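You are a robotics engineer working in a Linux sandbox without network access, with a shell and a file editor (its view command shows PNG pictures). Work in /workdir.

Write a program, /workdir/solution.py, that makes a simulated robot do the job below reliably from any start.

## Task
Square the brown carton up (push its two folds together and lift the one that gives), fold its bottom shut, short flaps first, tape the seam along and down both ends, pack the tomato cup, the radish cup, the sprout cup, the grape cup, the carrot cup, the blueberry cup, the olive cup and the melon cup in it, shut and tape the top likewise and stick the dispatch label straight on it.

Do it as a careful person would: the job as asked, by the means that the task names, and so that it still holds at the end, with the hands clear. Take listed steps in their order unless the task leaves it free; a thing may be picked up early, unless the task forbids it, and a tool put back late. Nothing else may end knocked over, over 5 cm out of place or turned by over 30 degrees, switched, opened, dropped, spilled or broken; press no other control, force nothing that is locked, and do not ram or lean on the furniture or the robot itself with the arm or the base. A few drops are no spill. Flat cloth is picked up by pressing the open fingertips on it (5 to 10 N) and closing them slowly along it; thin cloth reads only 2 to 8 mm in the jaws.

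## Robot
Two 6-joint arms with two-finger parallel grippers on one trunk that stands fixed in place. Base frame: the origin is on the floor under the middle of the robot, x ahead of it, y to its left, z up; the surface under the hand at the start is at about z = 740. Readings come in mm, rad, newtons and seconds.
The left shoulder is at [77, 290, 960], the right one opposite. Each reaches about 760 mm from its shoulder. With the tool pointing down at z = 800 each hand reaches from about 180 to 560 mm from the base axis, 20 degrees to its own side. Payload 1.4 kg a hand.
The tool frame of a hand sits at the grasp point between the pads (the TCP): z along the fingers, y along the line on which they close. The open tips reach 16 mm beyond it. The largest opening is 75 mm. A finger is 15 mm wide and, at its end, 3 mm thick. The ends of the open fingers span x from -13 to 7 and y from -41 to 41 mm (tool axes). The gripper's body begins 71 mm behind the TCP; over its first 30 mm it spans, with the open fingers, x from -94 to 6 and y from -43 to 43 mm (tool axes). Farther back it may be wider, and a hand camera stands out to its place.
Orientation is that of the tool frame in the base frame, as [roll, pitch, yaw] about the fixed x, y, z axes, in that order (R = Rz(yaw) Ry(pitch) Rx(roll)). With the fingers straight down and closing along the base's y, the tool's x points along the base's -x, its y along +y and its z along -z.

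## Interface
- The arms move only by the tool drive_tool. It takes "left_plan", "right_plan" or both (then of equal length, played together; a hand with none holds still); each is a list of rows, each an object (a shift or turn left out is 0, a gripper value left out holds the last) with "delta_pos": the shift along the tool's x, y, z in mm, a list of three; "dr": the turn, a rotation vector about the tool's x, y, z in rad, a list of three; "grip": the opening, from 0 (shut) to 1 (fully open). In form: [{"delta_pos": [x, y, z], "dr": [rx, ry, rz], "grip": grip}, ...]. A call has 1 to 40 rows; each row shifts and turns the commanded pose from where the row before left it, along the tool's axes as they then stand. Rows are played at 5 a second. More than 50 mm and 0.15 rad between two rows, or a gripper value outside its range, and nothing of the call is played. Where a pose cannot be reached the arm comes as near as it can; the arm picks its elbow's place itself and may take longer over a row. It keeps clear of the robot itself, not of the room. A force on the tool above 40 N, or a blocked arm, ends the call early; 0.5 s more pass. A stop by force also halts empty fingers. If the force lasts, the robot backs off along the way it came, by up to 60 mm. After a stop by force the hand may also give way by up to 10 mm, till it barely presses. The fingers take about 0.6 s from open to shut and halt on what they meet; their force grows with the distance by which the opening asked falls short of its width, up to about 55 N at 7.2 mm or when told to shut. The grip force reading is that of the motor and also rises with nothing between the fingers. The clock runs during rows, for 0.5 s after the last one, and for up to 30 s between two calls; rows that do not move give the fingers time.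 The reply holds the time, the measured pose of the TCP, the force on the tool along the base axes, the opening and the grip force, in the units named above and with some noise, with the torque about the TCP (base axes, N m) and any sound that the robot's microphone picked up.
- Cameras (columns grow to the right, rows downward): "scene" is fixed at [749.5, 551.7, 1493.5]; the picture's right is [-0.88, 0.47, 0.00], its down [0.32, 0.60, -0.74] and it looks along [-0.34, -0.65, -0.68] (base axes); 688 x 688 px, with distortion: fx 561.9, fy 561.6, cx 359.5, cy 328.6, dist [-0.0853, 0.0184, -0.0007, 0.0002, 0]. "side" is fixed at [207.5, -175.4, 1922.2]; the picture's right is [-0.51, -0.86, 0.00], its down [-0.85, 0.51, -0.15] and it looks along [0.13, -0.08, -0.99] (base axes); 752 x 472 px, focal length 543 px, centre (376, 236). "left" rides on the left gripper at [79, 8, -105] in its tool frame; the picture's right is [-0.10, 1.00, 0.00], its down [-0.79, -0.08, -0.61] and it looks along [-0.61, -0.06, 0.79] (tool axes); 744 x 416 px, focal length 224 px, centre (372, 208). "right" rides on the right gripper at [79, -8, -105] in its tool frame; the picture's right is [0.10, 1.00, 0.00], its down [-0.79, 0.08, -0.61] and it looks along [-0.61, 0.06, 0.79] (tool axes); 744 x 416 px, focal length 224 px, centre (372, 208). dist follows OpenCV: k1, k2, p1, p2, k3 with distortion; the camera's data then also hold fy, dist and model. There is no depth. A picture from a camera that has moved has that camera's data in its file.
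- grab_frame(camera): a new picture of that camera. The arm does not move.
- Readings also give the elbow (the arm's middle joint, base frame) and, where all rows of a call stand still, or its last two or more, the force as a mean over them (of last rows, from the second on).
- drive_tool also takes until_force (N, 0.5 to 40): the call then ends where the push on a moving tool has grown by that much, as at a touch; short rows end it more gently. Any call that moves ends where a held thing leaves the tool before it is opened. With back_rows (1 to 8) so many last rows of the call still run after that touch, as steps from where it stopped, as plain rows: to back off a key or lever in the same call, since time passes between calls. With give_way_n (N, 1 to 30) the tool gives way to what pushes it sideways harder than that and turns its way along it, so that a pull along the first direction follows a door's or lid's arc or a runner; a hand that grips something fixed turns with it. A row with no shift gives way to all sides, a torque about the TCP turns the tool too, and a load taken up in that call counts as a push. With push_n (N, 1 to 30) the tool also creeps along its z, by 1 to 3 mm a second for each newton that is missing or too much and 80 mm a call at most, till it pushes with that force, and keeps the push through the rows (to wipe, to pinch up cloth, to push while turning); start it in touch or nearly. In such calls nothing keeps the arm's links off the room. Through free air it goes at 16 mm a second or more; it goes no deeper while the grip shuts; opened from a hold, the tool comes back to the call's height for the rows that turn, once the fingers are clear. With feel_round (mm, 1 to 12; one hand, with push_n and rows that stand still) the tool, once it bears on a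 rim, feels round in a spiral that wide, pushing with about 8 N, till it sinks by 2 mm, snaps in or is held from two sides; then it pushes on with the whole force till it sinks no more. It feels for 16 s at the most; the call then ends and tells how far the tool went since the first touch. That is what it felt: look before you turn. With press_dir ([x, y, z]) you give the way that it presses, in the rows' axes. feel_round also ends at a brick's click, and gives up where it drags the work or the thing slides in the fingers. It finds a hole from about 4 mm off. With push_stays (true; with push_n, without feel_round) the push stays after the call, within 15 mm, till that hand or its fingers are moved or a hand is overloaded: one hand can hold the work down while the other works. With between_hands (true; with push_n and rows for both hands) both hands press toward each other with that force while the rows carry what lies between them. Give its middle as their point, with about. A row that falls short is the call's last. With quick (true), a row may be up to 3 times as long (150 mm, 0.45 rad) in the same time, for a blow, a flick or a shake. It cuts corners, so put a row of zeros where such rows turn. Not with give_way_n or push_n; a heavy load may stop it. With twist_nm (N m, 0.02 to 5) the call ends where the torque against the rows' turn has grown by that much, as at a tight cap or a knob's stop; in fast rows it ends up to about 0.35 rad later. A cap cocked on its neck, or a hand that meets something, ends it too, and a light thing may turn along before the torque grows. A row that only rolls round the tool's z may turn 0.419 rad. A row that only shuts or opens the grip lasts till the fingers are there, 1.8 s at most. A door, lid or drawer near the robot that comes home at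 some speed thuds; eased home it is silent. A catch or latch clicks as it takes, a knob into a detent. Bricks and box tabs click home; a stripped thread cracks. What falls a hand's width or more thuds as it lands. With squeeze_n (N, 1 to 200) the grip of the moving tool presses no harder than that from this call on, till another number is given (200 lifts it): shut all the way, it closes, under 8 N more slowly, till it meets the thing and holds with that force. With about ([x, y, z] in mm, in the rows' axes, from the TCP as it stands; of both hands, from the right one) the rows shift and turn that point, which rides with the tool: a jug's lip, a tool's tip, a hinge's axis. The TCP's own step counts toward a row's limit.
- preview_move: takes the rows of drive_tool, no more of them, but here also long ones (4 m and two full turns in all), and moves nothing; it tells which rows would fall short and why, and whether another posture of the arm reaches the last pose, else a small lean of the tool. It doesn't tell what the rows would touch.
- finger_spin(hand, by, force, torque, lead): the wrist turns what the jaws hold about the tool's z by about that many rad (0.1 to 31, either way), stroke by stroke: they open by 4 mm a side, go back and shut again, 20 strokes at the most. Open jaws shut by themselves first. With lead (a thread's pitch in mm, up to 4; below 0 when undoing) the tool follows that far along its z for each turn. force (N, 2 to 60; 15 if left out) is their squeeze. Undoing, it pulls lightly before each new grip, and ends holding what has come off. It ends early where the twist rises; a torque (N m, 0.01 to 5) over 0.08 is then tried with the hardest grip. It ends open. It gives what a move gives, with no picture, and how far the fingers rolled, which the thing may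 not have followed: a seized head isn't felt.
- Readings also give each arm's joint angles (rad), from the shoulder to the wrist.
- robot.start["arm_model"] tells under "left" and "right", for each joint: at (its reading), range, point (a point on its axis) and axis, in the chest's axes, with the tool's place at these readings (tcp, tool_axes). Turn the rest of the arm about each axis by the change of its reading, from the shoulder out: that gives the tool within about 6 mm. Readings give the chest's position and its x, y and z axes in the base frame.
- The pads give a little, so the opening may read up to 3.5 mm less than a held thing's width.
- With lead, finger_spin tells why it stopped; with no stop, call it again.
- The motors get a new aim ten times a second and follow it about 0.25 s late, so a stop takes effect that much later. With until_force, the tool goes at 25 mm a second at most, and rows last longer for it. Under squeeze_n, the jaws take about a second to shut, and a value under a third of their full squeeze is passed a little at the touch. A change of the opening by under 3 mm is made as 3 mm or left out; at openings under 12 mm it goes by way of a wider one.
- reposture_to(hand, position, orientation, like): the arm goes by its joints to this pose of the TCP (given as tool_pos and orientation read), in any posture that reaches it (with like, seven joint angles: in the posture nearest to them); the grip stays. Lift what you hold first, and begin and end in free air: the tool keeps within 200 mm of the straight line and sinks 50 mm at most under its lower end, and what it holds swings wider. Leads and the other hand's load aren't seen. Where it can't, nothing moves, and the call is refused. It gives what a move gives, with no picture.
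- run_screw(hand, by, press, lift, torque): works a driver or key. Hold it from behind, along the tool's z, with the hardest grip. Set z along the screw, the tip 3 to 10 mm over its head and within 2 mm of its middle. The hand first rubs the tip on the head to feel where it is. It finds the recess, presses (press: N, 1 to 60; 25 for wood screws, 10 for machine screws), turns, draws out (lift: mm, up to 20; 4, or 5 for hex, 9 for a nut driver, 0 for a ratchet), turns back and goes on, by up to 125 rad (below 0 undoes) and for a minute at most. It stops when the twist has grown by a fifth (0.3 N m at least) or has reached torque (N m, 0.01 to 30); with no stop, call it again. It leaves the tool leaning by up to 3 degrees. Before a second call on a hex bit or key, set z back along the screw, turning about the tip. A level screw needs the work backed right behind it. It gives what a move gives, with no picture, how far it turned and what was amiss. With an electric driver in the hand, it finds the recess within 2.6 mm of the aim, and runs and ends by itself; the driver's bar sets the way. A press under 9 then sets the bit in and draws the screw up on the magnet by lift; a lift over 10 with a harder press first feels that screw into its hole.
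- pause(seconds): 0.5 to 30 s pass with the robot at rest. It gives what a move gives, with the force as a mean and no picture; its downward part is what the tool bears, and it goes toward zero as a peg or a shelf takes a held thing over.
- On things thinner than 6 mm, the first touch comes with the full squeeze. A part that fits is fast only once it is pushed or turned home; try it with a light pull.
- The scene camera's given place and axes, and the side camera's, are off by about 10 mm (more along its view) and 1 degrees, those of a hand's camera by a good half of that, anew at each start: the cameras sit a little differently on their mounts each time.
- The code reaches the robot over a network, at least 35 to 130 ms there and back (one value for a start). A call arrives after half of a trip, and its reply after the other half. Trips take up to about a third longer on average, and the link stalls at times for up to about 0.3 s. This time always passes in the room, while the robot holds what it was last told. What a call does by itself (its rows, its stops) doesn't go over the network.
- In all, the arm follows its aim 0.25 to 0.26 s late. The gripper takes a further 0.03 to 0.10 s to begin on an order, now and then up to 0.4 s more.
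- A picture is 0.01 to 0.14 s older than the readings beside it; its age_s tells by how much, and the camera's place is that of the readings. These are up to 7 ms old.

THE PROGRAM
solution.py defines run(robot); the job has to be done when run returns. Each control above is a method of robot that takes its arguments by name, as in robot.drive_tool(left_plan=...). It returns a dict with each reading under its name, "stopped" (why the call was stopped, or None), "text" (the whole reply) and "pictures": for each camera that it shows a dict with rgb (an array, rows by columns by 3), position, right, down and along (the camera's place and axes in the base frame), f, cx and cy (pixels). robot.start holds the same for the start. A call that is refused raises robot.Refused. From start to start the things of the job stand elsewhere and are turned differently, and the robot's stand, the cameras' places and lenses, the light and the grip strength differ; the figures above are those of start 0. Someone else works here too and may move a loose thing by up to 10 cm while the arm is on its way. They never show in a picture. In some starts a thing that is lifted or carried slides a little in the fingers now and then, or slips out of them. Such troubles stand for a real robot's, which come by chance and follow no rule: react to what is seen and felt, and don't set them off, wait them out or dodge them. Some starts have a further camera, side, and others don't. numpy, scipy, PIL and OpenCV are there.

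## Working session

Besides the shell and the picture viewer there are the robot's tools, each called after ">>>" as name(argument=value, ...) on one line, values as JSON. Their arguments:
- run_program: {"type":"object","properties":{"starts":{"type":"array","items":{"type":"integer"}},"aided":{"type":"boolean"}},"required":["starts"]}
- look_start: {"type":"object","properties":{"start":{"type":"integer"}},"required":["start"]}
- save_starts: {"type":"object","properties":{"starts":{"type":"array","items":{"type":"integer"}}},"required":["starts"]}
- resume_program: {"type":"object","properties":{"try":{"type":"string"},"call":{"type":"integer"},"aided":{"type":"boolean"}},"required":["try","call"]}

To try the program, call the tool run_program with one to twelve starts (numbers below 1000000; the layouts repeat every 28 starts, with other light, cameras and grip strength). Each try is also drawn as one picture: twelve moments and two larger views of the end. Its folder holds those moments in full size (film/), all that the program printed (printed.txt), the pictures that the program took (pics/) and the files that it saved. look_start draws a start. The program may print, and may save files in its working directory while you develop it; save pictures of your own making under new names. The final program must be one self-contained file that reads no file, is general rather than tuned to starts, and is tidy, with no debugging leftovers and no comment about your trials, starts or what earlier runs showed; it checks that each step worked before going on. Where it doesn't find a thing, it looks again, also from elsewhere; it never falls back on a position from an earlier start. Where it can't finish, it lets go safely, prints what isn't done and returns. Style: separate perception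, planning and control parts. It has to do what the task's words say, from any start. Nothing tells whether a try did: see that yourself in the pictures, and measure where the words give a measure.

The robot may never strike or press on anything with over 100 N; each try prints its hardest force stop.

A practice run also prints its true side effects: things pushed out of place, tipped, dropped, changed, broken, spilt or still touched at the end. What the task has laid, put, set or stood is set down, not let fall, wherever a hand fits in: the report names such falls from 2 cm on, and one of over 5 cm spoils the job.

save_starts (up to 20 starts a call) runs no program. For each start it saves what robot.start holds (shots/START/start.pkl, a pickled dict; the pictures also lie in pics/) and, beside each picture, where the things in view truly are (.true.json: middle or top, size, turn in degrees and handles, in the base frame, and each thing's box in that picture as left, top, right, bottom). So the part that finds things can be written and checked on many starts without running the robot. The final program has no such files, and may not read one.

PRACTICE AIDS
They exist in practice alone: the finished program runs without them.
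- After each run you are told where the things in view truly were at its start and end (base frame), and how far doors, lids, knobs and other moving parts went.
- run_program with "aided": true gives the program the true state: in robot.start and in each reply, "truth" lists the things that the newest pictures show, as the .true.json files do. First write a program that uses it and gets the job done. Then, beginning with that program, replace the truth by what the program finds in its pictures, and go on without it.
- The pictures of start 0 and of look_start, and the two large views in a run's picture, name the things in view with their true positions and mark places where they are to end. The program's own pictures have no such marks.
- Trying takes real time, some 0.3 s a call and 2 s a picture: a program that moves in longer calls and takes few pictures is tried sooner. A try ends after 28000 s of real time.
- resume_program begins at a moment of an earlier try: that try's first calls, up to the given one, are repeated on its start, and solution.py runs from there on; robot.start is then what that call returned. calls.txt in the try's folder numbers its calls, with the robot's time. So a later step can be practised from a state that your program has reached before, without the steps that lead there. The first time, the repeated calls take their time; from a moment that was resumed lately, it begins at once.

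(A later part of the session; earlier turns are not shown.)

```bash
cd /workdir && wc -l src/*.py dev/*.py && cat src/10_geometry.py | head -170
```

```text
   160 src/10_geometry.py
   132 src/20_kinematics.py
   103 src/30_body.py
   141 src/35_things.py
   147 src/40_views.py
    83 src/42_calibration.py
   167 src/50_paths.py
    74 src/52_grips.py
   137 src/54_carton_moves.py
    32 src/56_tape_moves.py
   206 src/60_arms.py
    80 src/70_job.py
    72 src/72_handling.py
   123 src/74_carton_work.py
    61 src/76_taping.py
    61 src/80_job.py
   118 dev/arms.py
   179 dev/body.py
    21 dev/cam.py
   241 dev/ctl.py
    20 dev/e1.py
    41 dev/e10.py
    28 dev/e11.py
    29 dev/e12.py
    27 dev/e13.py
    20 dev/e14.py
    46 dev/e15.py
    45 dev/e16.py
    65 dev/e17.py
    12 dev/e18.py
    87 dev/e19.py
    19 dev/e2.py
    25 dev/e20.py
    19 dev/e21.py
    22 dev/e22.py
    15 dev/e23.py
    17 dev/e24.py
    13 dev/e25.py
    18 dev/e26.py
    12 dev/e27.py
    11 dev/e28.py
    23 dev/e29.py
    11 dev/e3.py
    16 dev/e4.py
    19 dev/e5.py
    14 dev/e6.py
    18 dev/e7.py
    31 dev/e8.py
    28 dev/e9.py
    43 dev/fake.py
   100 dev/harness.py
   218 dev/kin.py
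   194 dev/lib2.py
   159 dev/plans.py
    46 dev/t0.py
   131 dev/tools.py
   148 dev/truth.py
   105 dev/world.py
     7 dev/x1.py
    13 dev/x2.py
     5 dev/x3.py
  4258 total
"""Squares up, tapes, packs, shuts and labels a carton with two soft arms.

The parts, in order: geometry and kinematics, models of the things, perception, planning, control, the job.
Lengths are in mm, forces in N, angles in degrees unless they are joint angles or rotation vectors.
"""
import copy
import itertools
import math

import cv2
import numpy as np
from scipy.optimize import least_squares
from scipy.spatial.transform import Rotation

# ================================================================ geometry

X, Y, Z = np.eye(3)
HANDS = ("left", "right")
SIDE = {"left": 1, "right": -1}
OTHER = {"left": "right", "right": "left"}


def vec(*values):
    return np.array(values, float)


def unit(v):
    v = np.asarray(v, float)
    return v / max(float(np.linalg.norm(v)), 1e-12)


def norm(v):
    return float(np.linalg.norm(v))


def cross(a, b):
    return np.array([a[1] * b[2] - a[2] * b[1], a[2] * b[0] - a[0] * b[2], a[0] * b[1] - a[1] * b[0]])


def sind(degrees):
    return math.sin(math.radians(degrees))


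def cosd(degrees):
    return math.cos(math.radians(degrees))


def rot(rotvec):
    return cv2.Rodrigues(np.asarray(rotvec, float))[0]


def turn(axis, degrees):
    return rot(unit(axis) * math.radians(degrees))


def rotvec_of(R):
    return Rotation.from_matrix(R).as_rotvec()


def pose(R=None, p=(0, 0, 0)):
    T = np.eye(4)
    if R is not None:
        T[:3, :3] = R
    T[:3, 3] = p
    return T


def inv(T):
    return pose(T[:3, :3].T, -T[:3, :3].T @ T[:3, 3])


def apply(T, points):
    return np.asarray(points, float) @ T[:3, :3].T + T[:3, 3]


def shifted(T, d):
    return pose(T[:3, :3], T[:3, 3] + np.asarray(d, float))


def about(point, axis, degrees):
    """The rigid motion that turns about a line."""
    R = turn(axis, degrees)
    point = np.asarray(point, float)
    return pose(R, point - R @ point)


def axes_zx(z, x):
    z = unit(z)
    x = unit(np.asarray(x, float) - z * np.dot(x, z))
    return np.column_stack([x, cross(z, x), z])


def axes_zy(z, y):
    z = unit(z)
    y = unit(np.asarray(y, float) - z * np.dot(y, z))
    return np.column_stack([cross(y, z), y, z])


def heading(degrees):
    return vec(math.cos(math.radians(degrees)), math.sin(math.radians(degrees)), 0)


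def bearing(v):
    return math.degrees(math.atan2(v[1], v[0]))


def wrap(degrees, period=360.0):
    return (degrees + period / 2) % period - period / 2


def blend(A, B, s):
    return pose(A[:3, :3] @ rot(rotvec_of(A[:3, :3].T @ B[:3, :3]) * s), A[:3, 3] * (1 - s) + B[:3, 3] * s)


def gap(A, B):
    """Distance (mm) and angle (rad) between two poses."""
    c = (np.trace(A[:3, :3].T @ B[:3, :3]) - 1) / 2
    return norm(A[:3, 3] - B[:3, 3]), math.acos(max(-1.0, min(1.0, c)))


def flat(v):
    return vec(v[0], v[1], 0)


def down(p, head=0.0, lean=0.0):
    """A tool pose with the fingers down, leaning toward `head`, and closing across that way."""
    return pose(turn(Z, head) @ turn(Y, -lean) @ axes_zx(-Z, -X), p)


def attitude(head, pitch, roll):
    """Tool axes: the fingers point toward `head` and `pitch` degrees down; with no roll they close level."""
    return turn(Z, head) @ turn(Y, pitch - 90) @ axes_zx(-Z, -X) @ turn(Z, roll)


def tool_at(place, R, point):
    """The pose with these axes that has one of its points at the place."""
    return pose(R, place - R @ point)


def backed(T, distance):
    return T @ pose(None, -Z * distance)


def minimise(cost, seeds, spread, rounds=14, brood=14, seed=1):
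    """A small evolution strategy: the best parameters near the seeds, and their cost."""
    random = np.random.default_rng(seed)
    spread = np.asarray(spread, float)
    pool = sorted(((cost(np.asarray(s, float)), k, np.asarray(s, float)) for k, s in enumerate(seeds)))
    for k in range(rounds):
        parents = pool[:max(1, 4 - 4 * k // rounds)]
        scale = 0.85 ** (k * 14 / rounds)
        for j in range(brood):
            child = parents[j % len(parents)][2] + random.normal(0, 1, len(spread)) * spread * scale
            pool.append((cost(child), len(seeds) + k * brood + j, child))
        pool = sorted(pool)[:4]
    return pool[0][2], pool[0][0]


class Trouble(Exception):
    """A step cannot go on as planned."""
```

```bash
cd /workdir && cat src/35_things.py src/56_tape_moves.py src/76_taping.py src/80_job.py dev/x3.py
```

```text
# ====================================================== models: the things

CUP_RADIUS, CUP_HEIGHT = 27.0, 60.0
HALF_LENGTH, HALF_WIDTH, HALF_HEIGHT, BOARD, FLAP = 125.0, 85.0, 48.0, 4.0, 86.0
SIDES = ("left", "right", "near", "far")
ROLLER, ROLLER_RADIUS = vec(231, -32, 0), 14.5
GUN_HEIGHT, GUN_WEIGHT, GUN_CENTRE = 29.0, 4.0, vec(95, 15, 0)
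GUN_BALLS = np.array([[-45, 0, 0, 22], [-15, 0, 0, 22], [118, 26, 0, 52], [90, 50, 0, 30], [146, 50, 0, 30],
                      [118, 55, 0, 30], [146, 2, 0, 30], [90, 2, 0, 30], [185, -10, 0, 28], [212, -18, 14, 16],
                      [212, -18, -14, 16], [231, -32, 14, 14], [231, -32, -14, 14]], float)


class Load:
    """What a hand holds, in the tool's frame: balls that cover it, its weight and where that acts."""

    def __init__(self, balls, weight=0.0, centre=(0, 0, 0)):
        self.balls, self.weight, self.centre = balls, weight, np.asarray(centre, float)


NO_LOAD = Load(np.zeros((0, 4)))


def gun_load(grip):
    return Load(placed(inv(grip), GUN_BALLS), GUN_WEIGHT, apply(inv(grip), GUN_CENTRE))


class Carton:
    """The carton as a ring of four walls. Its frame has x along the length, toward the robot's right, and z
    through the opening that is being worked on. Flap angles run from 0 (straight on) to 90 (shut)."""

    def __init__(self, T, skew=90.0, upper=None, lower=None):
        self.T, self.skew = T, skew
        self.upper = dict(upper or dict.fromkeys(SIDES, 0.0))
        self.lower = dict(lower or dict.fromkeys(SIDES, 0.0))

    def but(self, T=None, skew=None, **upper):
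        return Carton(self.T if T is None else T, self.skew if skew is None else skew, {**self.upper, **upper},
                      self.lower)

    def wall(self, side):
        """A wall's frame (x along it, y outward, z as the carton's) at its middle, and its half length."""
        slant = vec(cosd(self.skew), sind(self.skew), 0)
        across = vec(slant[1], -slant[0], 0)
        out, middle, half = {"left": (-across, -X * HALF_LENGTH, HALF_WIDTH), "right": (across, X * HALF_LENGTH, HALF_WIDTH),
                             "near": (-Y, -slant * HALF_WIDTH, HALF_LENGTH), "far": (Y, slant * HALF_WIDTH, HALF_LENGTH)}[side]
        return self.T @ pose(axes_zy(Z, out), middle + out * BOARD / 2), half

    def flap(self, side, angle=None, upper=True):
        """A flap's frame on the middle of its crease: x along the crease, y out of its face, z toward its edge."""
        W, half = self.wall(side)
        if angle is None:
            angle = (self.upper if upper else self.lower)[side]
        height = HALF_HEIGHT - (BOARD if half == HALF_WIDTH else 0)
        return W @ pose(None if upper else turn(Y, 180)) @ pose(turn(X, angle), Z * height)

    def flap_shape(self, side, angle=None, upper=True):
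        return box(self.flap(side, angle, upper) @ pose(None, Z * FLAP / 2), [self.wall(side)[1] - 2, BOARD / 2, FLAP / 2])

    def groups(self):
        walls = [box(W, [half + 2, BOARD / 2, HALF_HEIGHT]) for W, half in map(self.wall, SIDES)]
        out = {"carton": walls + [self.flap_shape(side, upper=False) for side in SIDES]}
        return {**out, **{side + " flap": [self.flap_shape(side)] for side in SIDES}}

    def shapes(self):
        return [shape for group in self.groups().values() for shape in group]

    def set_down(self):
        lowest = min(T[2, 3] - np.abs(T[2, :3]) @ half for T, half, _ in self.shapes())
        return self.but(shifted(self.T, Z * (TABLE - lowest)))

    def turned_over(self):
        """The same carton in a frame whose z goes through the other opening."""
        swap = {"left": "left", "right": "right", "near": "far", "far": "near"}
        return Carton(self.T @ pose(turn(X, 180)), 180 - self.skew, {s: self.lower[swap[s]] for s in SIDES},
                      {s: self.upper[swap[s]] for s in SIDES})


def lying_carton(corner, along, skew):
    """The carton on its long wall, given the left end of that wall on the table and the way along it."""
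    middle = corner + along * (HALF_LENGTH + HALF_WIDTH * cosd(skew)) + Z * (BOARD + HALF_WIDTH * sind(skew))
    return Carton(pose(axes_zx(cross(along, Z), along), middle), skew)


def corners(shapes):
    return np.vstack([apply(T, half * np.array(list(itertools.product((-1, 1), repeat=3)))) for T, half, _ in shapes])


def cup_shape(foot):
    return drum(pose(None, foot + Z * CUP_HEIGHT / 2), CUP_RADIUS + 1, CUP_HEIGHT / 2)


def cup_balls(foot):
    return np.array([[*(foot + Z * height), CUP_RADIUS + 1] for height in (26, 38)])


def gun_shapes(G):
    return [box(G, [60, 12, 20]), drum(G @ pose(None, [118, 26, 2]), 55, 30), drum(G @ pose(None, ROLLER), 15, 28),
            box(G @ pose(turn(Z, -55), [197, 0, 0]), [55, 16, 28]), box(G @ pose(None, [150, -10, -27]), [85, 35, 2])]


def feeder_shapes(L):
    """L is the label's frame: y along its length, away from the end that stands out."""
    return [box(L @ pose(None, [0, 28, -38]), [50, 58, 38]), box(L, [38, 57, 1])]


class World:
    def __init__(self):
        self.cups, self.carton, self.gun, self.label, self.leaflet = {}, None, None, None, []
        self.table = None

    def outline_table(self):
        """The table is known to be where the things stand."""
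        points = [corners(self.carton.shapes()), apply(self.gun, GUN_BALLS[:, :3]), corners(feeder_shapes(self.label))]
        points += [p + heading(way) * CUP_RADIUS for p in self.cups.values() for way in range(0, 360, 45)]
        self.table = cv2.convexHull(np.vstack(points)[:, :2].astype(np.float32))

    def overhang(self, points):
        """How far the points stand out beyond the known table; below 0 if they are all on it."""
        return -min(cv2.pointPolygonTest(self.table, (float(p[0]), float(p[1])), True) for p in points)

    def groups(self):
        out = dict(FIXED_SHAPES)
        out.update({name: [cup_shape(foot)] for name, foot in self.cups.items()})
        if self.carton is not None:
            out.update(self.carton.groups())
        if self.gun is not None:
            out["gun"] = gun_shapes(self.gun)
        if self.label is not None:
            out["feeder"] = feeder_shapes(self.label)
        if self.leaflet:
            out["leaflet"] = self.leaflet
        return out


def filling(shapes):
    """Points, as balls of no size, that fill the parts of the shapes that are as low as a cup."""
    grid = plane_grid((100, -800), (900, 700), 14.0, 0).reshape(-1, 3)
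    balls = np.vstack([np.column_stack([grid + Z * (TABLE + height), np.zeros(len(grid))]) for height in (5, 30, 55)])
    return balls[Room({"shapes": shapes}).gaps(balls).min(0) < 8]


# ======================================================== planning: the tape's way

def tape_touch(carton, grip, face, s, slope, off=0.0):
    """The gun's roller on the carton: `s` mm down the right or left wall, at x = s on the top, or `s` degrees round
    an edge. The gun's handle leads, and rises from the level by `slope` degrees."""
    top, end = HALF_HEIGHT + BOARD / 2, HALF_LENGTH + BOARD
    spot, normal = {"right": (vec(end, 0, top - s), X), "right edge": (vec(end, 0, top), X * cosd(s) + Z * sind(s)),
                    "top": (vec(s, 0, top), Z), "left edge": (vec(-end, 0, top), Z * cosd(s) - X * sind(s)),
                    "left": (vec(-end, 0, top - s), -X)}[face]
    u, v = X * cosd(slope) - Z * sind(slope), X * sind(slope) + Z * cosd(slope)
    G = carton.T @ tool_at(spot + normal * (ROLLER_RADIUS + off), np.column_stack([u, v, cross(u, v)]), ROLLER)
    return Touch(G @ grip, apply(G, ROLLER), -carton.T[:3, :3] @ normal, None)


def plan_brace(kin, carton, room, others):
    """Where the left hand's shut fingers press on the top, well clear of the other arm's balls."""
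    balls = hand_balls("left", 0)

    def brace(p):
        return tool_at(apply(carton.T, [p[3], p[4], HALF_HEIGHT + BOARD]), attitude(*p[:3]), TIP)

    def cost(p):
        value, arm = strain(kin, brace(p), room, balls, FINGER_ENDS, 12)
        crowded = 0 if arm is None else 1 - ball_gap(arm, others) / 60
        return max(value, crowded) + max(0, abs(p[3]) - 105, abs(p[4]) - 70, 42 - abs(p[4])) / 10 + max(0, 65 - p[1]) / 40

    seeds = [(head, pitch, roll, x, y) for head in (-90, -45, 0) for pitch in (60, 85) for roll in (-60, 0, 60)
             for x in (-90, 0) for y in (60, -60)]
    p, value = minimise(cost, seeds, (15, 8, 20, 20, 10), rounds=20)
    return brace(p), value


# ======================================================= control: taping

class Taping:
    """Lays one strip up the right wall, along the seam and down the left wall, while the left hand holds the carton."""

    def __init__(self, arms, eyes):
        self.arms, self.eyes, self.world = arms, eyes, arms.world
        self.grip = TAPING_GRIP

    def aim(self, face, s, slope, force=0.0, off=0.0):
        return tape_touch(self.world.carton, self.grip, face, s, slope, off).pressing(self.arms.kin["right"], force)

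    def roll(self, *stations, step=5.0):
        self.arms.move("right", *[self.aim(*station) for station in stations], step=step, swing=0.06)

    def start_strip(self):
        self.arms.travel("right", self.aim("right", 62, 115, 0, 30), pace=0.6)
        self.roll(("right", 70, 115, 0, 12), ("right", 70, 115, 0, 4), step=8)
        self.roll(("right", 70, 115, 6), step=8)
        self.roll(("right", 35, 115, 6))
        self.roll(("right", 3, 115, 6))
        self.roll(("right", -2, 115), step=6)
        self.roll(("right edge", 30, 115, 0, 6), ("top", 135, 115, 0, 8))
        self.roll(("top", 115, 115, 0, 6), ("top", 115, 115, 1))
        self.roll(("top", 113, 115, 8))
        self.roll(("top", 90, 105, 8))
        self.roll(("top", 60, 85, 9))

    def run_along(self):
        arms = self.arms
        lifted = shifted(arms.read("left"), Z * 15)
        arms.move("left", lifted, shifted(lifted, Z * 35 - self.world.carton.T[:3, 0] * 150), step=12)
        arms.travel("left", down(vec(300, 520, 1000), 30), grip=0)
        for station in ((0, 65), (-50, 50), (-90, 35), (-115, 25)):
            self.roll(("top", *station, 9), step=6)

    def brace(self):
        arms, kin = self.arms, self.arms.kin["right"]
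        poses = [arms.read("right")] + [self.aim("left", *key) for key in ((0, 25), (68, 25), (68, 45), (68, 62))]
        others = np.vstack([arm_balls(kin, kin.inverse(T), arms.tool_balls("right")) for T in poses])
        T, value = plan_brace(arms.kin["left"], self.world.carton, Room(self.world.groups()), others)
        print("brace", value, apply(inv(self.world.carton.T), apply(T, TIP)), T[:3, 2])
        arms.travel("left", shifted(T, Z * 25), grip=0)
        arms.move("left", T, arms.kin["left"].loaded(T, -Z * 25, apply(T, TIP)), step=6)

    def end_strip(self):
        self.roll(("top", -118, 25, 9), step=6)
        self.roll(("top", -122, 25, 0, 2), step=6)
        self.roll(("left edge", 45, 25, 0, 5), ("left", 5, 25, 0, 5))
        self.roll(("left", 10, 25, 1), ("left", 10, 25, 6))
        self.roll(("left", 40, 25, 6))
        self.roll(("left", 68, 25, 6))

    def cut(self):
        for slope in (35, 45, 52, 58, 64, 70):
            self.roll(("left", 68, slope, 3))
            if "snap" in self.arms.heard:
                break
        self.roll(("left", 68, slope, 0, 15), ("left", 55, slope - 15, 0, 45), step=8)


# ================================================================= the job

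class Job:
    def __init__(self, robot):
        self.world = World()
        self.arms = Arms(robot, self.world)
        self.eyes = Eyes(self.arms)
        self.handling, self.folding = Handling(self.arms, self.eyes), Folding(self.arms, self.eyes)
        self.taping = Taping(self.arms, self.eyes)
        self.site = self.gun_home = self.gun_rest = None

    def survey(self):
        self.eyes.survey()
        self.site = plan_site(self.world)

    def make_room(self):
        """Lays the tape gun ready, and clears the cups from where the carton and the hands will be."""
        arms, world = self.arms, self.world
        plan = Squaring(world.carton, self.site)
        tubes = [plan.carton(skew, plan.slide) for skew in (30, 90, 150)]
        standing = box(self.site, [HALF_LENGTH + 45, HALF_WIDTH + 70, 150])
        shapes = [standing] + [shape for carton in (world.carton, *tubes) for shape in carton.shapes()]
        tips = [plan.beside_folds(3), plan.rise(60, 9), plan.rise(105, 6), (plan.tip(plan.slide - 30, 20, 40), plan.beside_folds(3)[1])]
        hands = np.vstack([placed(T, hand_balls(hand, 0)) for pair in tips for hand, T in zip(HANDS, pair)])
        self.gun_home = self.eyes.gun()
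        keep_out = shapes + [box(T, [60, 22, 10]) for T in [shifted(plan.beside_folds(3)[1], Z * 15)]]
        self.gun_rest, _ = plan_gun_rest(arms.kin["right"], world, Room(world.groups()).without("gun"), keep_out)
        self.handling.take_gun(CARRY_GRIP)
        self.handling.leave_gun(self.gun_rest, CARRY_GRIP)
        self.handling.clear(np.vstack([hands, filling(shapes)]), np.zeros((0, 4)))

    def square_up(self):
        plan = Squaring(self.eyes.carton(*HANDS), self.site)
        self.folding.pop(plan)
        self.folding.bend_past_square(Squaring(self.eyes.carton("right"), self.site))

    def stand_up(self):
        self.eyes.carton(*HANDS)
        self.folding.stand_up(self.site)

    def fold_bottom(self):
        self.eyes.carton(*HANDS)
        self.folding.crease_short_flaps()
        self.eyes.carton(*HANDS)
        self.arms.park("right")
        self.folding.shut_long_flaps()

    def tape1(self):
        self.eyes.carton("right")
        self.handling.take_gun(TAPING_GRIP)
        self.taping.start_strip()
        self.taping.run_along()

    def tape2(self):
        self.taping.brace()
        self.taping.end_strip()

    def tape3(self):
        self.taping.cut()

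def run(robot):
    use_truth("flat", "carton", "gun", "label", "leaflet"); watch_tape()
    spy, job = steps(robot, ["survey", "make_room", "square_up", "stand_up", "fold_bottom", "tape1", "tape2", "tape3"])
    peek(job)
```

```bash
cd /workdir && cat src/60_arms.py
```

```text
# ================================================================= control

def between(start, poses, step, swing):
    """Evenly spaced poses from the start through the given ones."""
    out = []
    for goal in poses:
        far, angle = gap(start, goal)
        count = max(1, math.ceil(far / step - 1e-6), math.ceil(angle / swing - 1e-6))
        out += [blend(start, goal, (k + 1) / count) for k in range(count)]
        start = goal
    return out


class Arms:
    """Both arms and the cameras. All poses that go in and out are true ones, in the base frame."""

    def __init__(self, robot, world):
        self.robot, self.world, self.state = robot, world, robot.start
        self.nominal = {hand: Kinematics(robot.start, hand) for hand in HANDS}
        self.calibration = Calibration(self.nominal)
        self.command = {hand: self.reading(hand) for hand in HANDS}
        self.aim, self.heard = {}, ""
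        self.load = dict.fromkeys(HANDS, NO_LOAD)
        self.recalibrated()

    @property
    def kin(self):
        return self.calibration.kin

    def recalibrated(self):
        self.aim = {hand: self.true_pose(hand, self.command[hand]) for hand in HANDS}

    def reading(self, hand):
        R = Rotation.from_euler("xyz", self.state[hand + "_orientation"]).as_matrix()
        return pose(R, self.state[hand + "_tool_pos"])

    def motor_angles(self, hand, reading):
        q, rough = self.nominal[hand].inverse(reading), np.array(self.state[hand + "_joint angles"])[Kinematics.USED]
        return rough if q is None or norm(q - rough) > 2.5 else q

    def load_on(self, hand, q):
        """The torques that the held thing's weight puts on the joints."""
        kin, load = self.nominal[hand], self.load[hand]
        return kin.torques(q, -Z * load.weight, apply(kin.forward(q), load.centre)) if load.weight else np.zeros(6)

    def sag(self, hand, q):
        return self.kin[hand].flex * (self.nominal[hand].weight_on(q) + self.load_on(hand, q))

    def bent_joints(self, hand, reading):
        q = self.motor_angles(hand, reading)
        return q + self.sag(hand, q)

    def true_pose(self, hand, reading):
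        return self.kin[hand].forward(self.bent_joints(hand, reading))

    def to_command(self, hand, T):
        q = self.kin[hand].inverse(T)
        if q is None:
            return self.command[hand] @ inv(self.aim[hand]) @ T
        return self.nominal[hand].forward(q - self.sag(hand, q) - self.load_on(hand, q) / Kinematics.STIFFNESS)

    def joints(self, hand):
        return self.bent_joints(hand, self.reading(hand))

    def read(self, hand):
        return self.true_pose(hand, self.reading(hand))

    def force(self, hand):
        return np.array(self.state[hand + "_ft_force"], float)

    def opening(self, hand):
        return float(self.state[hand + "_opening"])

    def tool_balls(self, hand, opening=None):
        return np.vstack([hand_balls(hand, self.opening(hand) if opening is None else opening), self.load[hand].balls])

    def balls(self, hand):
        return arm_balls(self.kin[hand], self.joints(hand), self.tool_balls(hand))

    def room(self, hand):
        """All that this hand has to keep clear of, with the other arm where it is now."""
        return Room(self.world.groups(), self.balls(OTHER[hand]))

    def look(self, camera):
        """A new picture, or None where the robot lacks that camera."""
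        if camera not in self.robot.start["pictures"]:
            return None
        reply = self.robot.grab_frame(camera=camera)
        self.state = {**self.state, **reply}
        view = View(camera, reply["pictures"][camera])
        if camera in HANDS:
            view.joints = self.motor_angles(camera, self.reading(camera))
            view.torques = self.nominal[camera].weight_on(view.joints) + self.load_on(camera, view.joints)
            view.mount = inv(self.reading(camera)) @ view.given
        view.T = self.calibration.camera_pose(view)
        balls = np.vstack([self.balls(hand) for hand in HANDS])
        view.robot = balls[np.linalg.norm(balls[:, :3] - view.eye, axis=1) > 50]
        return view

    def pause(self, seconds):
        self.state = {**self.state, **self.robot.pause(seconds=seconds)}

    def rows_to(self, hand, T):
        command = self.to_command(hand, T)
        step = inv(self.command[hand]) @ command
        far, angle = gap(np.eye(4), step)
        step = blend(np.eye(4), step, min(1.0, 49 / max(far, 1), 0.148 / max(angle, 0.01)))
        self.aim[hand], self.command[hand] = T, self.command[hand] @ step
        return {"delta_pos": step[:3, 3].tolist(), "dr": rotvec_of(step[:3, :3]).tolist()}

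    def play(self, paths, grips=None, **options):
        """Plays poses, one a row, for one hand or both. Gives None, or why the move ended early."""
        count, self.heard = max(len(path) for path in paths.values()), ""
        for first in range(0, count, 40):
            plans = {}
            for hand, path in paths.items():
                rows = [self.rows_to(hand, path[min(k, len(path) - 1)]) for k in range(first, min(first + 40, count))]
                if grips and grips.get(hand) is not None:
                    rows[0]["grip"] = min(1.0, max(0.0, grips[hand] / FULL_OPENING))
                plans[hand + "_plan"] = rows
            self.state = self.robot.drive_tool(**plans, **options)
            self.heard += " ".join(line for line in self.state["text"].split("\n") if line.startswith("heard"))
            why = self.state["stopped"] or ("out of reach" if "out of reach" in self.state["text"] else None)
            if why:
                self.resync(*paths)
                return why
        return None

    def resync(self, *hands):
        """After a stop, the robot's command is where its tool stands."""
        for hand in hands:
            self.command[hand], self.aim[hand] = self.reading(hand), self.read(hand)

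    def move(self, hand, *poses, step=25.0, swing=0.11, grip=None, **options):
        return self.play({hand: between(self.aim[hand], poses, step, swing)}, {hand: grip}, **options)

    def both(self, pairs, step=25.0, swing=0.11, grips=None, **options):
        """Moves both hands in step through pairs of poses (left, right)."""
        paths, last = {hand: [] for hand in HANDS}, [self.aim[hand] for hand in HANDS]
        for pair in pairs:
            count = max(len(between(a, [b], step, swing)) for a, b in zip(last, pair))
            for hand, a, b in zip(HANDS, last, pair):
                paths[hand] += [blend(a, b, (k + 1) / count) for k in range(count)]
            last = pair
        return self.play(paths, grips, **options)

    def grip(self, hand, opening, rows=1, **options):
        return self.play({hand: [self.aim[hand]] * rows}, {hand: opening}, **options)

    def let_go(self, hand, opening):
        self.load[hand] = NO_LOAD
        self.move(hand, self.aim[hand])
        self.grip(hand, opening, 2)

    def park(self, hand):
        """Takes an arm to its own side, out of the way of the other and of the cameras."""
        head = 75 * SIDE[hand]
        place = down(flat(self.kin[hand].base) + heading(head) * 270 + Z * 985, head, 12)
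        if gap(self.aim[hand], place)[0] > 20:
            self.travel(hand, place)

    def settle(self, hand, goal, point=TIP, within=1.5, tries=3):
        """Makes up for the arm's friction and sag, till a point of the free hand is where the goal has it."""
        for _ in range(tries):
            miss = apply(goal, point) - apply(self.read(hand), point)
            if norm(miss) < within or norm(miss) > 25:
                break
            self.move(hand, shifted(self.aim[hand], 0.85 * miss))

    def travel(self, hand, goal, grip=None, room=None, pace=1.0):
        """Goes to a pose by a clear way; the fingers go to the given opening (mm) meanwhile."""
        kin = self.kin[hand]
        target = kin.inverse(goal)
        if kin.margin(target) < 0:
            raise Trouble("a pose is out of the %s arm's reach" % hand)
        balls = self.tool_balls(hand, max(self.opening(hand), grip or 0))
        room = room or self.room(hand)
        if room.clearance(arm_balls(kin, target, balls)) < 0:
            raise Trouble("something is in the %s arm's way" % hand)
        for attempt in range(3):
            start = kin.inverse(self.aim[hand])
            start = self.joints(hand) if start is None else start
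            way = PathPlanner(kin, room, balls, attempt).plan(start, target)
            if way is None:
                break
            rows, last, before = [], self.aim[hand], self.aim[hand]
            for a, b in zip(way, way[1:]):
                for s in np.linspace(0, 1, 2 + int(np.abs(b - a).max() / 0.012))[1:]:
                    T = kin.forward(a + (b - a) * s)
                    far, angle = gap(last, T)
                    if far > 36 * pace or angle > 0.125:
                        rows.append(before)
                        last = before
                    before = T
            rows = [self.aim[hand]] + between(self.aim[hand], rows + [goal], 44, 0.14)
            why = self.play({hand: rows[1:]}, {hand: grip})
            misses = [far + 200 * angle for far, angle in (gap(self.read(hand), T) for T in rows)]
            if why is None and misses[-1] < 35:
                return
            self.resync(hand)
            at = int(np.argmin(misses))
            self.move(hand, *rows[max(0, at - 4):max(1, at)][::-1])
            room = room.plus(**{"hitch %d" % attempt: [drum(pose(None, rows[min(at + 1, len(rows) - 1)][:3, 3]), 5, 5)]})
        raise Trouble("no clear way for the %s arm" % hand)
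```

```bash
cd /workdir && cat src/70_job.py src/72_handling.py src/74_carton_work.py src/52_grips.py
```

```text
# ======================================================== control: looking

class Eyes:
    """Takes the cameras to where they see a thing, and keeps the world up to date."""

    def __init__(self, arms):
        self.arms, self.world = arms, arms.world

    def fixed_views(self):
        return [view for view in map(self.arms.look, ("scene", "side")) if view]

    def hand_view(self, hand, points, eye):
        arms = self.arms
        for seed in (1, 2):
            try:
                arms.travel(hand, plan_view(arms.kin[hand], hand, arms.room(hand), arms.tool_balls(hand), points, eye,
                                            arms.joints(hand), seed))
                break
            except Trouble:
                continue
        return arms.look(hand)

    def view_from_side(self, hand, points, distance):
        middle = np.mean(points, axis=0)
        return self.hand_view(hand, points, middle + unit([-0.3, 0.55 * SIDE[hand], 0.78]) * distance)

    def calibrate(self):
        arms, calibration = self.arms, self.arms.calibration
        self.world.leaflet = [box(pose(None, [880, 0, 860]), [260, 900, 150])]
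        for hand in HANDS:
            arms.park(hand)
        for view in self.fixed_views():
            calibration.add(view)
        for hand in HANDS:
            done = []
            for side, count in ((1, 3), (1, 6), (-1, 3)):
                self.world.cups = {name: p - Z * CUP_HEIGHT for name, p in calibration.lids.items()}
                lids = np.array([p for p in calibration.lids.values() if (p[1] > -130) == (side > 0)])
                if len(lids) == 0 or (hand, side) == ("left", -1):
                    continue
                stops = plan_survey(arms.kin[hand], hand, arms.room(hand), arms.tool_balls(hand), lids, count, done, len(done))
                while stops:
                    q = stops.pop(int(np.argmin(np.linalg.norm(np.array(stops) - arms.joints(hand), axis=1))))
                    arms.travel(hand, arms.kin[hand].forward(q))
                    calibration.add(arms.look(hand))
                    done.append(q)
                calibration.solve()
                arms.recalibrated()
            arms.park(hand)
        calibration.refine()
        arms.recalibrated()
        self.world.cups = {name: p - Z * CUP_HEIGHT for name, p in calibration.lids.items()}

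    def survey(self):
        self.calibrate()
        world, views = self.world, self.arms.calibration.views
        world.carton, world.gun, world.label = find_flat_carton(views), find_gun(views), find_label(views)
        world.leaflet = find_leaflet(views, world)
        world.outline_table()

    def carton(self, *hands):
        points = corners(self.world.carton.shapes())
        views = [self.view_from_side(hand, points[::5], 400) for hand in hands]
        self.world.carton = fit_carton(views + self.fixed_views(), self.world.carton)
        return self.world.carton

    def gun(self):
        view = self.view_from_side("right", apply(self.world.gun, GUN_BALLS[:, :3]), 330)
        self.world.gun = find_gun([view], self.world.gun)
        return self.world.gun

    def cup(self, hand, name):
        lid = self.world.cups[name] + Z * CUP_HEIGHT
        eye = lid + unit(flat(self.arms.kin[hand].base - lid)) * 130 + Z * 250
        for other, place in find_lids(self.hand_view(hand, lid, eye)).items():
            if other in self.world.cups and (other == name or norm(flat(place - self.world.cups[other])) > 12):
                self.world.cups[other] = place - Z * CUP_HEIGHT
        return self.world.cups[name]


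# =============================================== control: cups and the tape gun

class Handling:
    """Takes, carries and sets down the cups and the tape gun."""

    def __init__(self, arms, eyes):
        self.arms, self.eyes, self.world = arms, eyes, arms.world

    def take_cup(self, hand, name, head, lean):
        arms, foot = self.arms, self.world.cups[name]
        grip = cup_grip(foot, head, lean)
        arms.travel(hand, shifted(grip, Z * 70), grip=FULL_OPENING)
        arms.move(hand, shifted(grip, Z * 38))
        arms.settle(hand, shifted(grip, Z * 38))
        arms.move(hand, shifted(arms.aim[hand], -Z * 38), step=15)
        arms.grip(hand, 0, 2, squeeze_n=12)
        if not 44 < arms.opening(hand) < 58:
            raise Trouble("the %s cup is not in the fingers" % name)
        del self.world.cups[name]
        arms.load[hand] = Load(placed(inv(grip), cup_balls(foot)), 0.5)
        arms.move(hand, shifted(grip, Z * 80), step=20)

    def leave_cup(self, hand, name, foot, head, lean):
        arms, grip = self.arms, cup_grip(foot, head, lean)
        arms.travel(hand, shifted(grip, Z * 80))
        arms.move(hand, shifted(grip, Z * 15), shifted(grip, -Z), step=15)
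        arms.let_go(hand, FULL_OPENING)
        self.world.cups[name] = foot
        arms.move(hand, shifted(grip, Z * 70), step=20)

    def shift_cup(self, name, near, keep_out):
        """Stands a cup on a free spot of the table, close to `near` and clear of the given balls."""
        arms, world = self.arms, self.world
        hand = "left" if world.cups[name][1] > -130 else "right"
        arms.park(OTHER[hand])
        foot = self.eyes.cup(hand, name)
        room = arms.room(hand).without(name)
        value, *plan = plan_cup_move(arms.kin[hand], hand, room, foot, free_spots(world, room, near, keep_out))
        if value > 1.2:
            raise Trouble("there is no way to move the %s cup" % name)
        lean, head, spot, last = plan
        self.take_cup(hand, name, head, lean)
        self.leave_cup(hand, name, spot, last, lean)

    def clear(self, balls, keep_out):
        """Moves the cups that stand among the balls out of the way."""
        for name, foot in list(self.world.cups.items()):
            if Room({name: [cup_shape(foot)]}).clearance(balls) < 12:
                self.shift_cup(name, foot, np.vstack([balls, keep_out]))

    def take_gun(self, grip):
        arms, hand = self.arms, "right"
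        T = self.eyes.gun() @ grip
        arms.travel(hand, shifted(T, Z * 110), grip=52)
        arms.move(hand, shifted(T, Z * 45))
        arms.settle(hand, shifted(T, Z * 45))
        arms.move(hand, shifted(arms.aim[hand], -Z * 45), step=15)
        arms.grip(hand, 0, 2, squeeze_n=200)
        if not 17 < arms.opening(hand) < 25:
            raise Trouble("the tape gun is not in the fingers")
        self.world.gun, arms.load[hand] = None, gun_load(grip)
        arms.move(hand, shifted(T, Z * 90), step=15)

    def leave_gun(self, G, grip):
        arms, hand, T = self.arms, "right", G @ grip
        arms.travel(hand, shifted(T, Z * 90), pace=0.6)
        arms.move(hand, shifted(T, Z * 15), T, step=15)
        arms.let_go(hand, 52)
        self.world.gun = G
        arms.move(hand, shifted(T, Z * 110))


# ================================================= control: shaping the carton

class Folding:
    """Squares the carton up, turns it, and folds its flaps."""

    def __init__(self, arms, eyes):
        self.arms, self.eyes, self.world = arms, eyes, arms.world

    def squeeze(self, plan, stations, step):
        """Takes both tips through the stations, pushing toward each other."""
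        pairs = [[self.arms.kin[hand].loaded(T, plan.along * SIDE[hand] * force, apply(T, TIP)) for hand, T in zip(HANDS, tips)]
                 for *tips, force in stations]
        for pair in pairs:
            self.arms.both([pair], step=step)

    def pop(self, plan):
        arms = self.arms
        for hand, T in zip(HANDS, plan.beside_folds(90)):
            arms.travel(hand, T, grip=0)
        arms.both([plan.beside_folds(22)])
        for hand, T in zip(HANDS, plan.beside_folds(22)):
            arms.settle(hand, T)
        arms.both([[shifted(arms.aim[hand], -Z * 19) for hand in HANDS]], step=10)
        self.squeeze(plan, plan.pop(), 5)
        self.squeeze(plan, [plan.rise(*key) for key in ((30, 12), (45, 10), (60, 9), (75, 8), (90, 7), (105, 6))], 12)
        self.squeeze(plan, [plan.rise(skew, 0) for skew in (80, 55, 30)], 14)
        off = shifted(arms.aim["right"], plan.along * 40)
        arms.move("right", off, shifted(off, plan.along * 10 + Z * 50))
        self.world.carton = plan.carton(42, plan.slide)

    def bend_past_square(self, plan):
        """With the left tip as a stop, raises the right wall; then presses the tube over from above."""
        arms, kin, along = self.arms, self.arms.kin["right"], plan.along
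        start = self.world.carton.skew

        def lean_on(touch, ahead, downward):
            T, place = touch
            arms.move("right", kin.loaded(T, -along * ahead - Z * downward, place), step=10)

        arms.travel("right", shifted(plan.finger_on_wall(start, 170, 50)[0], along * 40 + Z * 30), grip=FULL_OPENING)
        arms.move("right", plan.finger_on_wall(start, 145, 50)[0], step=15)
        for skew in (55, 70):
            lean_on(plan.finger_on_wall(max(skew, start), 130, 48), 2, 0)
        lean_on(plan.cradle(85), 2, 2)
        lean_on(plan.cradle(97), 2, 10)
        arms.move("left", plan.tip(-30, 20, 40), plan.tip(-60, 90, 40), plan.tip(-190, 200, 20))
        for skew, force in ((110, 8), (125, 5), (138, 5)):
            lean_on(plan.cradle(skew), 1.5, force)
        arms.pause(8)
        last = plan.cradle(85)[0]
        arms.move("right", *[plan.cradle(skew)[0] for skew in (125, 110, 95)],
                  *[shifted(last, (Z + along) * off) for off in (30, 70)], step=15)
        self.world.carton = plan.carton(86)

    def stand_up(self, goal):
        """Takes the lying carton by its uppermost flap and stands it at the goal."""
        arms, carton = self.arms, self.world.carton
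        room = Room(self.world.groups()).without(*carton.groups())
        plans = {hand: plan_stand_up(arms.kin[hand], hand, carton, room, goal) for hand in HANDS}
        hand = min(HANDS, key=lambda hand: plans[hand][0])
        poses = plans[hand][1]
        arms.park(OTHER[hand])
        arms.travel(hand, backed(poses[0], 60), grip=55)
        arms.move(hand, poses[0], step=12)
        arms.grip(hand, 0, 2, squeeze_n=200)
        if not 1.2 < arms.opening(hand) < 6:
            raise Trouble("the carton's flap is not in the fingers")
        arms.move(hand, *poses[1:], step=15, swing=0.08)
        arms.let_go(hand, 50)
        self.world.carton = carton.but(goal).set_down()
        arms.move(hand, backed(poses[-1], 55), step=15)

    def press_through(self, stations, force):
        """Leads both hands through their touches, each pushing as hard as it takes to keep up."""
        arms, forces = self.arms, dict.fromkeys(HANDS, force)
        for k, touches in enumerate(stations):
            for _ in range(4):
                arms.both([[touch.pressing(arms.kin[hand], forces[hand] * (1 if k else 0.5)) for hand, touch in zip(HANDS, touches)]],
                          step=8, swing=0.08, grips={hand: touch.opening for hand, touch in zip(HANDS, touches)})
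                lags = [0.0]
                for hand, touch in zip(HANDS, touches if k else []):
                    point = apply(inv(touch.T), touch.place)
                    lags.append((touch.place - apply(arms.read(hand), point)) @ touch.push)
                    give = (apply(touch.pressing(arms.kin[hand], 1), point) - touch.place) @ touch.push
                    forces[hand] = float(np.clip(forces[hand] + 0.7 * lags[-1] / (give + 0.4), 2, 10))
                if max(lags) < 5:
                    break

    def hook_short_flaps(self, last):
        arms, carton = self.arms, self.world.carton
        for hand in HANDS:
            arms.travel(hand, hook(carton, hand, 0, 30, 70).T, grip=56)
        self.press_through([[hook(carton, hand, angle) for hand in HANDS] for angle in (*range(0, last, 15), last)], 5)

    def crease_short_flaps(self):
        """Bends both short flaps so far in that they stay about shut."""
        arms, carton = self.arms, self.world.carton
        self.hook_short_flaps(148)
        arms.pause(12)
        arms.both([[hook(carton, hand, angle).T for hand in HANDS] for angle in (135, 120, 105, 90)], step=15)
        arms.both([[shifted(hook(carton, hand, 90).T, Z * up - carton.T[:3, 0] * SIDE[hand] * out) for hand in HANDS]
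                   for up, out in ((30, 10), (70, 70))])
        self.world.carton = carton.but(left=95, right=95, skew=90)

    def press_long_flap(self, side):
        arms, carton, keys = self.arms, self.world.carton, LONG_FLAP_KEYS[side]
        arms.travel("left", flat_press(carton, side, 0, keys[0][1], 30).T, grip=34)
        for angle, slope, force in keys:
            touch = flat_press(carton, side, angle, slope, 8 if angle < 40 else 0)
            arms.move("left", touch.pressing(arms.kin["left"], force), step=8, swing=0.08)

    def shut_long_flaps(self):
        """Creases the near flap, folds the far one, and stays with the left hand on both."""
        arms, carton = self.arms, self.world.carton
        self.press_long_flap("near")
        arms.pause(6)
        arms.move("left", *[flat_press(carton, "near", *key).T for key in ((78, -4), (60, 0), (50, 3, 15), (50, 3, 70))], step=12)
        self.world.carton = carton.but(near=50)
        self.press_long_flap("far")
        arms.move("left", shifted(arms.aim["left"], -Z * 10), step=5)
        self.world.carton = carton.but(near=90, far=90)


# ============================================== planning: cups and the tape gun

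CUP_GRIP = 47.0


def cup_grip(foot, head, lean):
    """The tool on an upright cup. A hand that leans far takes it higher up, and with its very ends."""
    far = max(0.0, abs(lean) - 35) / 30
    return backed(down(foot + Z * (CUP_GRIP + 3 * far), head, lean), 9 * far)


def grip_options(kin, hand, room, foot, lean):
    """The least strain with which a hand at this lean takes or leaves a cup, and its heading then."""
    balls, options = hand_balls(hand, FULL_OPENING), []
    for aside in range(-180, 180, 15) if abs(lean) < 50 else range(-30, 31, 5):
        head = bearing(foot - kin.base) + aside
        grip = cup_grip(foot, head, lean)
        if kin.slack(grip) > 0:
            poses = (grip, shifted(grip, Z * 70))
            options.append((max(strain(kin, T, room, balls, want=18)[0] for T in poses) + abs(aside) / 1000, head))
    return min(options, default=(9.0, 0.0))


def plan_cup_move(kin, hand, room, foot, spots):
    """The best (strain, lean, heading at the cup, spot, heading there) by which to move a cup to one of the spots."""
    plans = []
    for lean in (0, 15, 30, 42, 52, 60, 66):
        value, head = grip_options(kin, hand, room, foot, lean)
        for rank, spot in enumerate(spots if value < 1 else []):
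            there, last = grip_options(kin, hand, room, spot, lean)
            plans.append((max(value, there) + lean / 250 + rank / 40, lean, head, spot, last))
            if there < 0.3:
                break
    return min(plans, key=lambda plan: plan[0], default=(9.0,))


def free_spots(world, room, near, keep_out):
    """Places on the table with room for a cup and a hand round it, those closest to `near` first."""
    grid = plane_grid((150, -750), (800, 650), 25.0, TABLE).reshape(-1, 3)
    balls = np.column_stack([grid + Z * 30, np.full(len(grid), CUP_RADIUS)])
    gaps = room.without("table").gaps(balls).min(0)
    if len(keep_out):
        apart = np.linalg.norm(balls[:, None, :3] - keep_out[None, :, :3], axis=2) - keep_out[:, 3] - CUP_RADIUS
        gaps = np.minimum(gaps, apart.min(1) + 10)
    spots = [(norm(p - near) - 2 * min(free, 70), k) for k, (p, free) in enumerate(zip(grid, gaps))
             if free > 32 and world.overhang([p]) < -15]
    return [grid[k] for _, k in sorted(spots)[:24]]


CARRY_GRIP = pose(axes_zy(-Z, Y), [15, 0, 0])
TAPING_GRIP = pose(axes_zy(-Z, -Y), [40, 0, 0])


def plan_gun_rest(kin, world, room, keep_out):
    """A place for the lying gun where the hand can leave it and take it again the other way round."""
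    balls, things = hand_balls("right", 52), room.without("table").plus(work=keep_out)

    def gun_at_rest(p):
        return pose(turn(Z, p[2]), [p[0], p[1], TABLE + GUN_HEIGHT])

    def trouble(p):
        G = gun_at_rest(p)
        values = [strain(kin, shifted(G @ grip, Z * up), room, balls, want=12)[0]
                  for grip in (CARRY_GRIP, TAPING_GRIP) for up in (0, 110)]
        return max(*values, 1 - things.gaps(placed(G, GUN_BALLS)).min() / 22,
                   1 + world.overhang(apply(G, [[20, 0, 0], [118, 26, 0], [200, -10, 0]])) / 25)

    home = world.gun[:3, 3]
    seeds = [(home[0] + x, home[1] + y, bearing(home + vec(x, y, 0) - kin.base) + yaw)
             for x in (-40, 30, 100) for y in (-200, -130, -60, 10) for yaw in (-95, 80, 100)]
    p, _ = minimise(lambda p: max(trouble(p), 0.2) + norm(p[:2] - home[:2]) / 3000, seeds, (30, 30, 12), rounds=20)
    return gun_at_rest(p), trouble(p)
```

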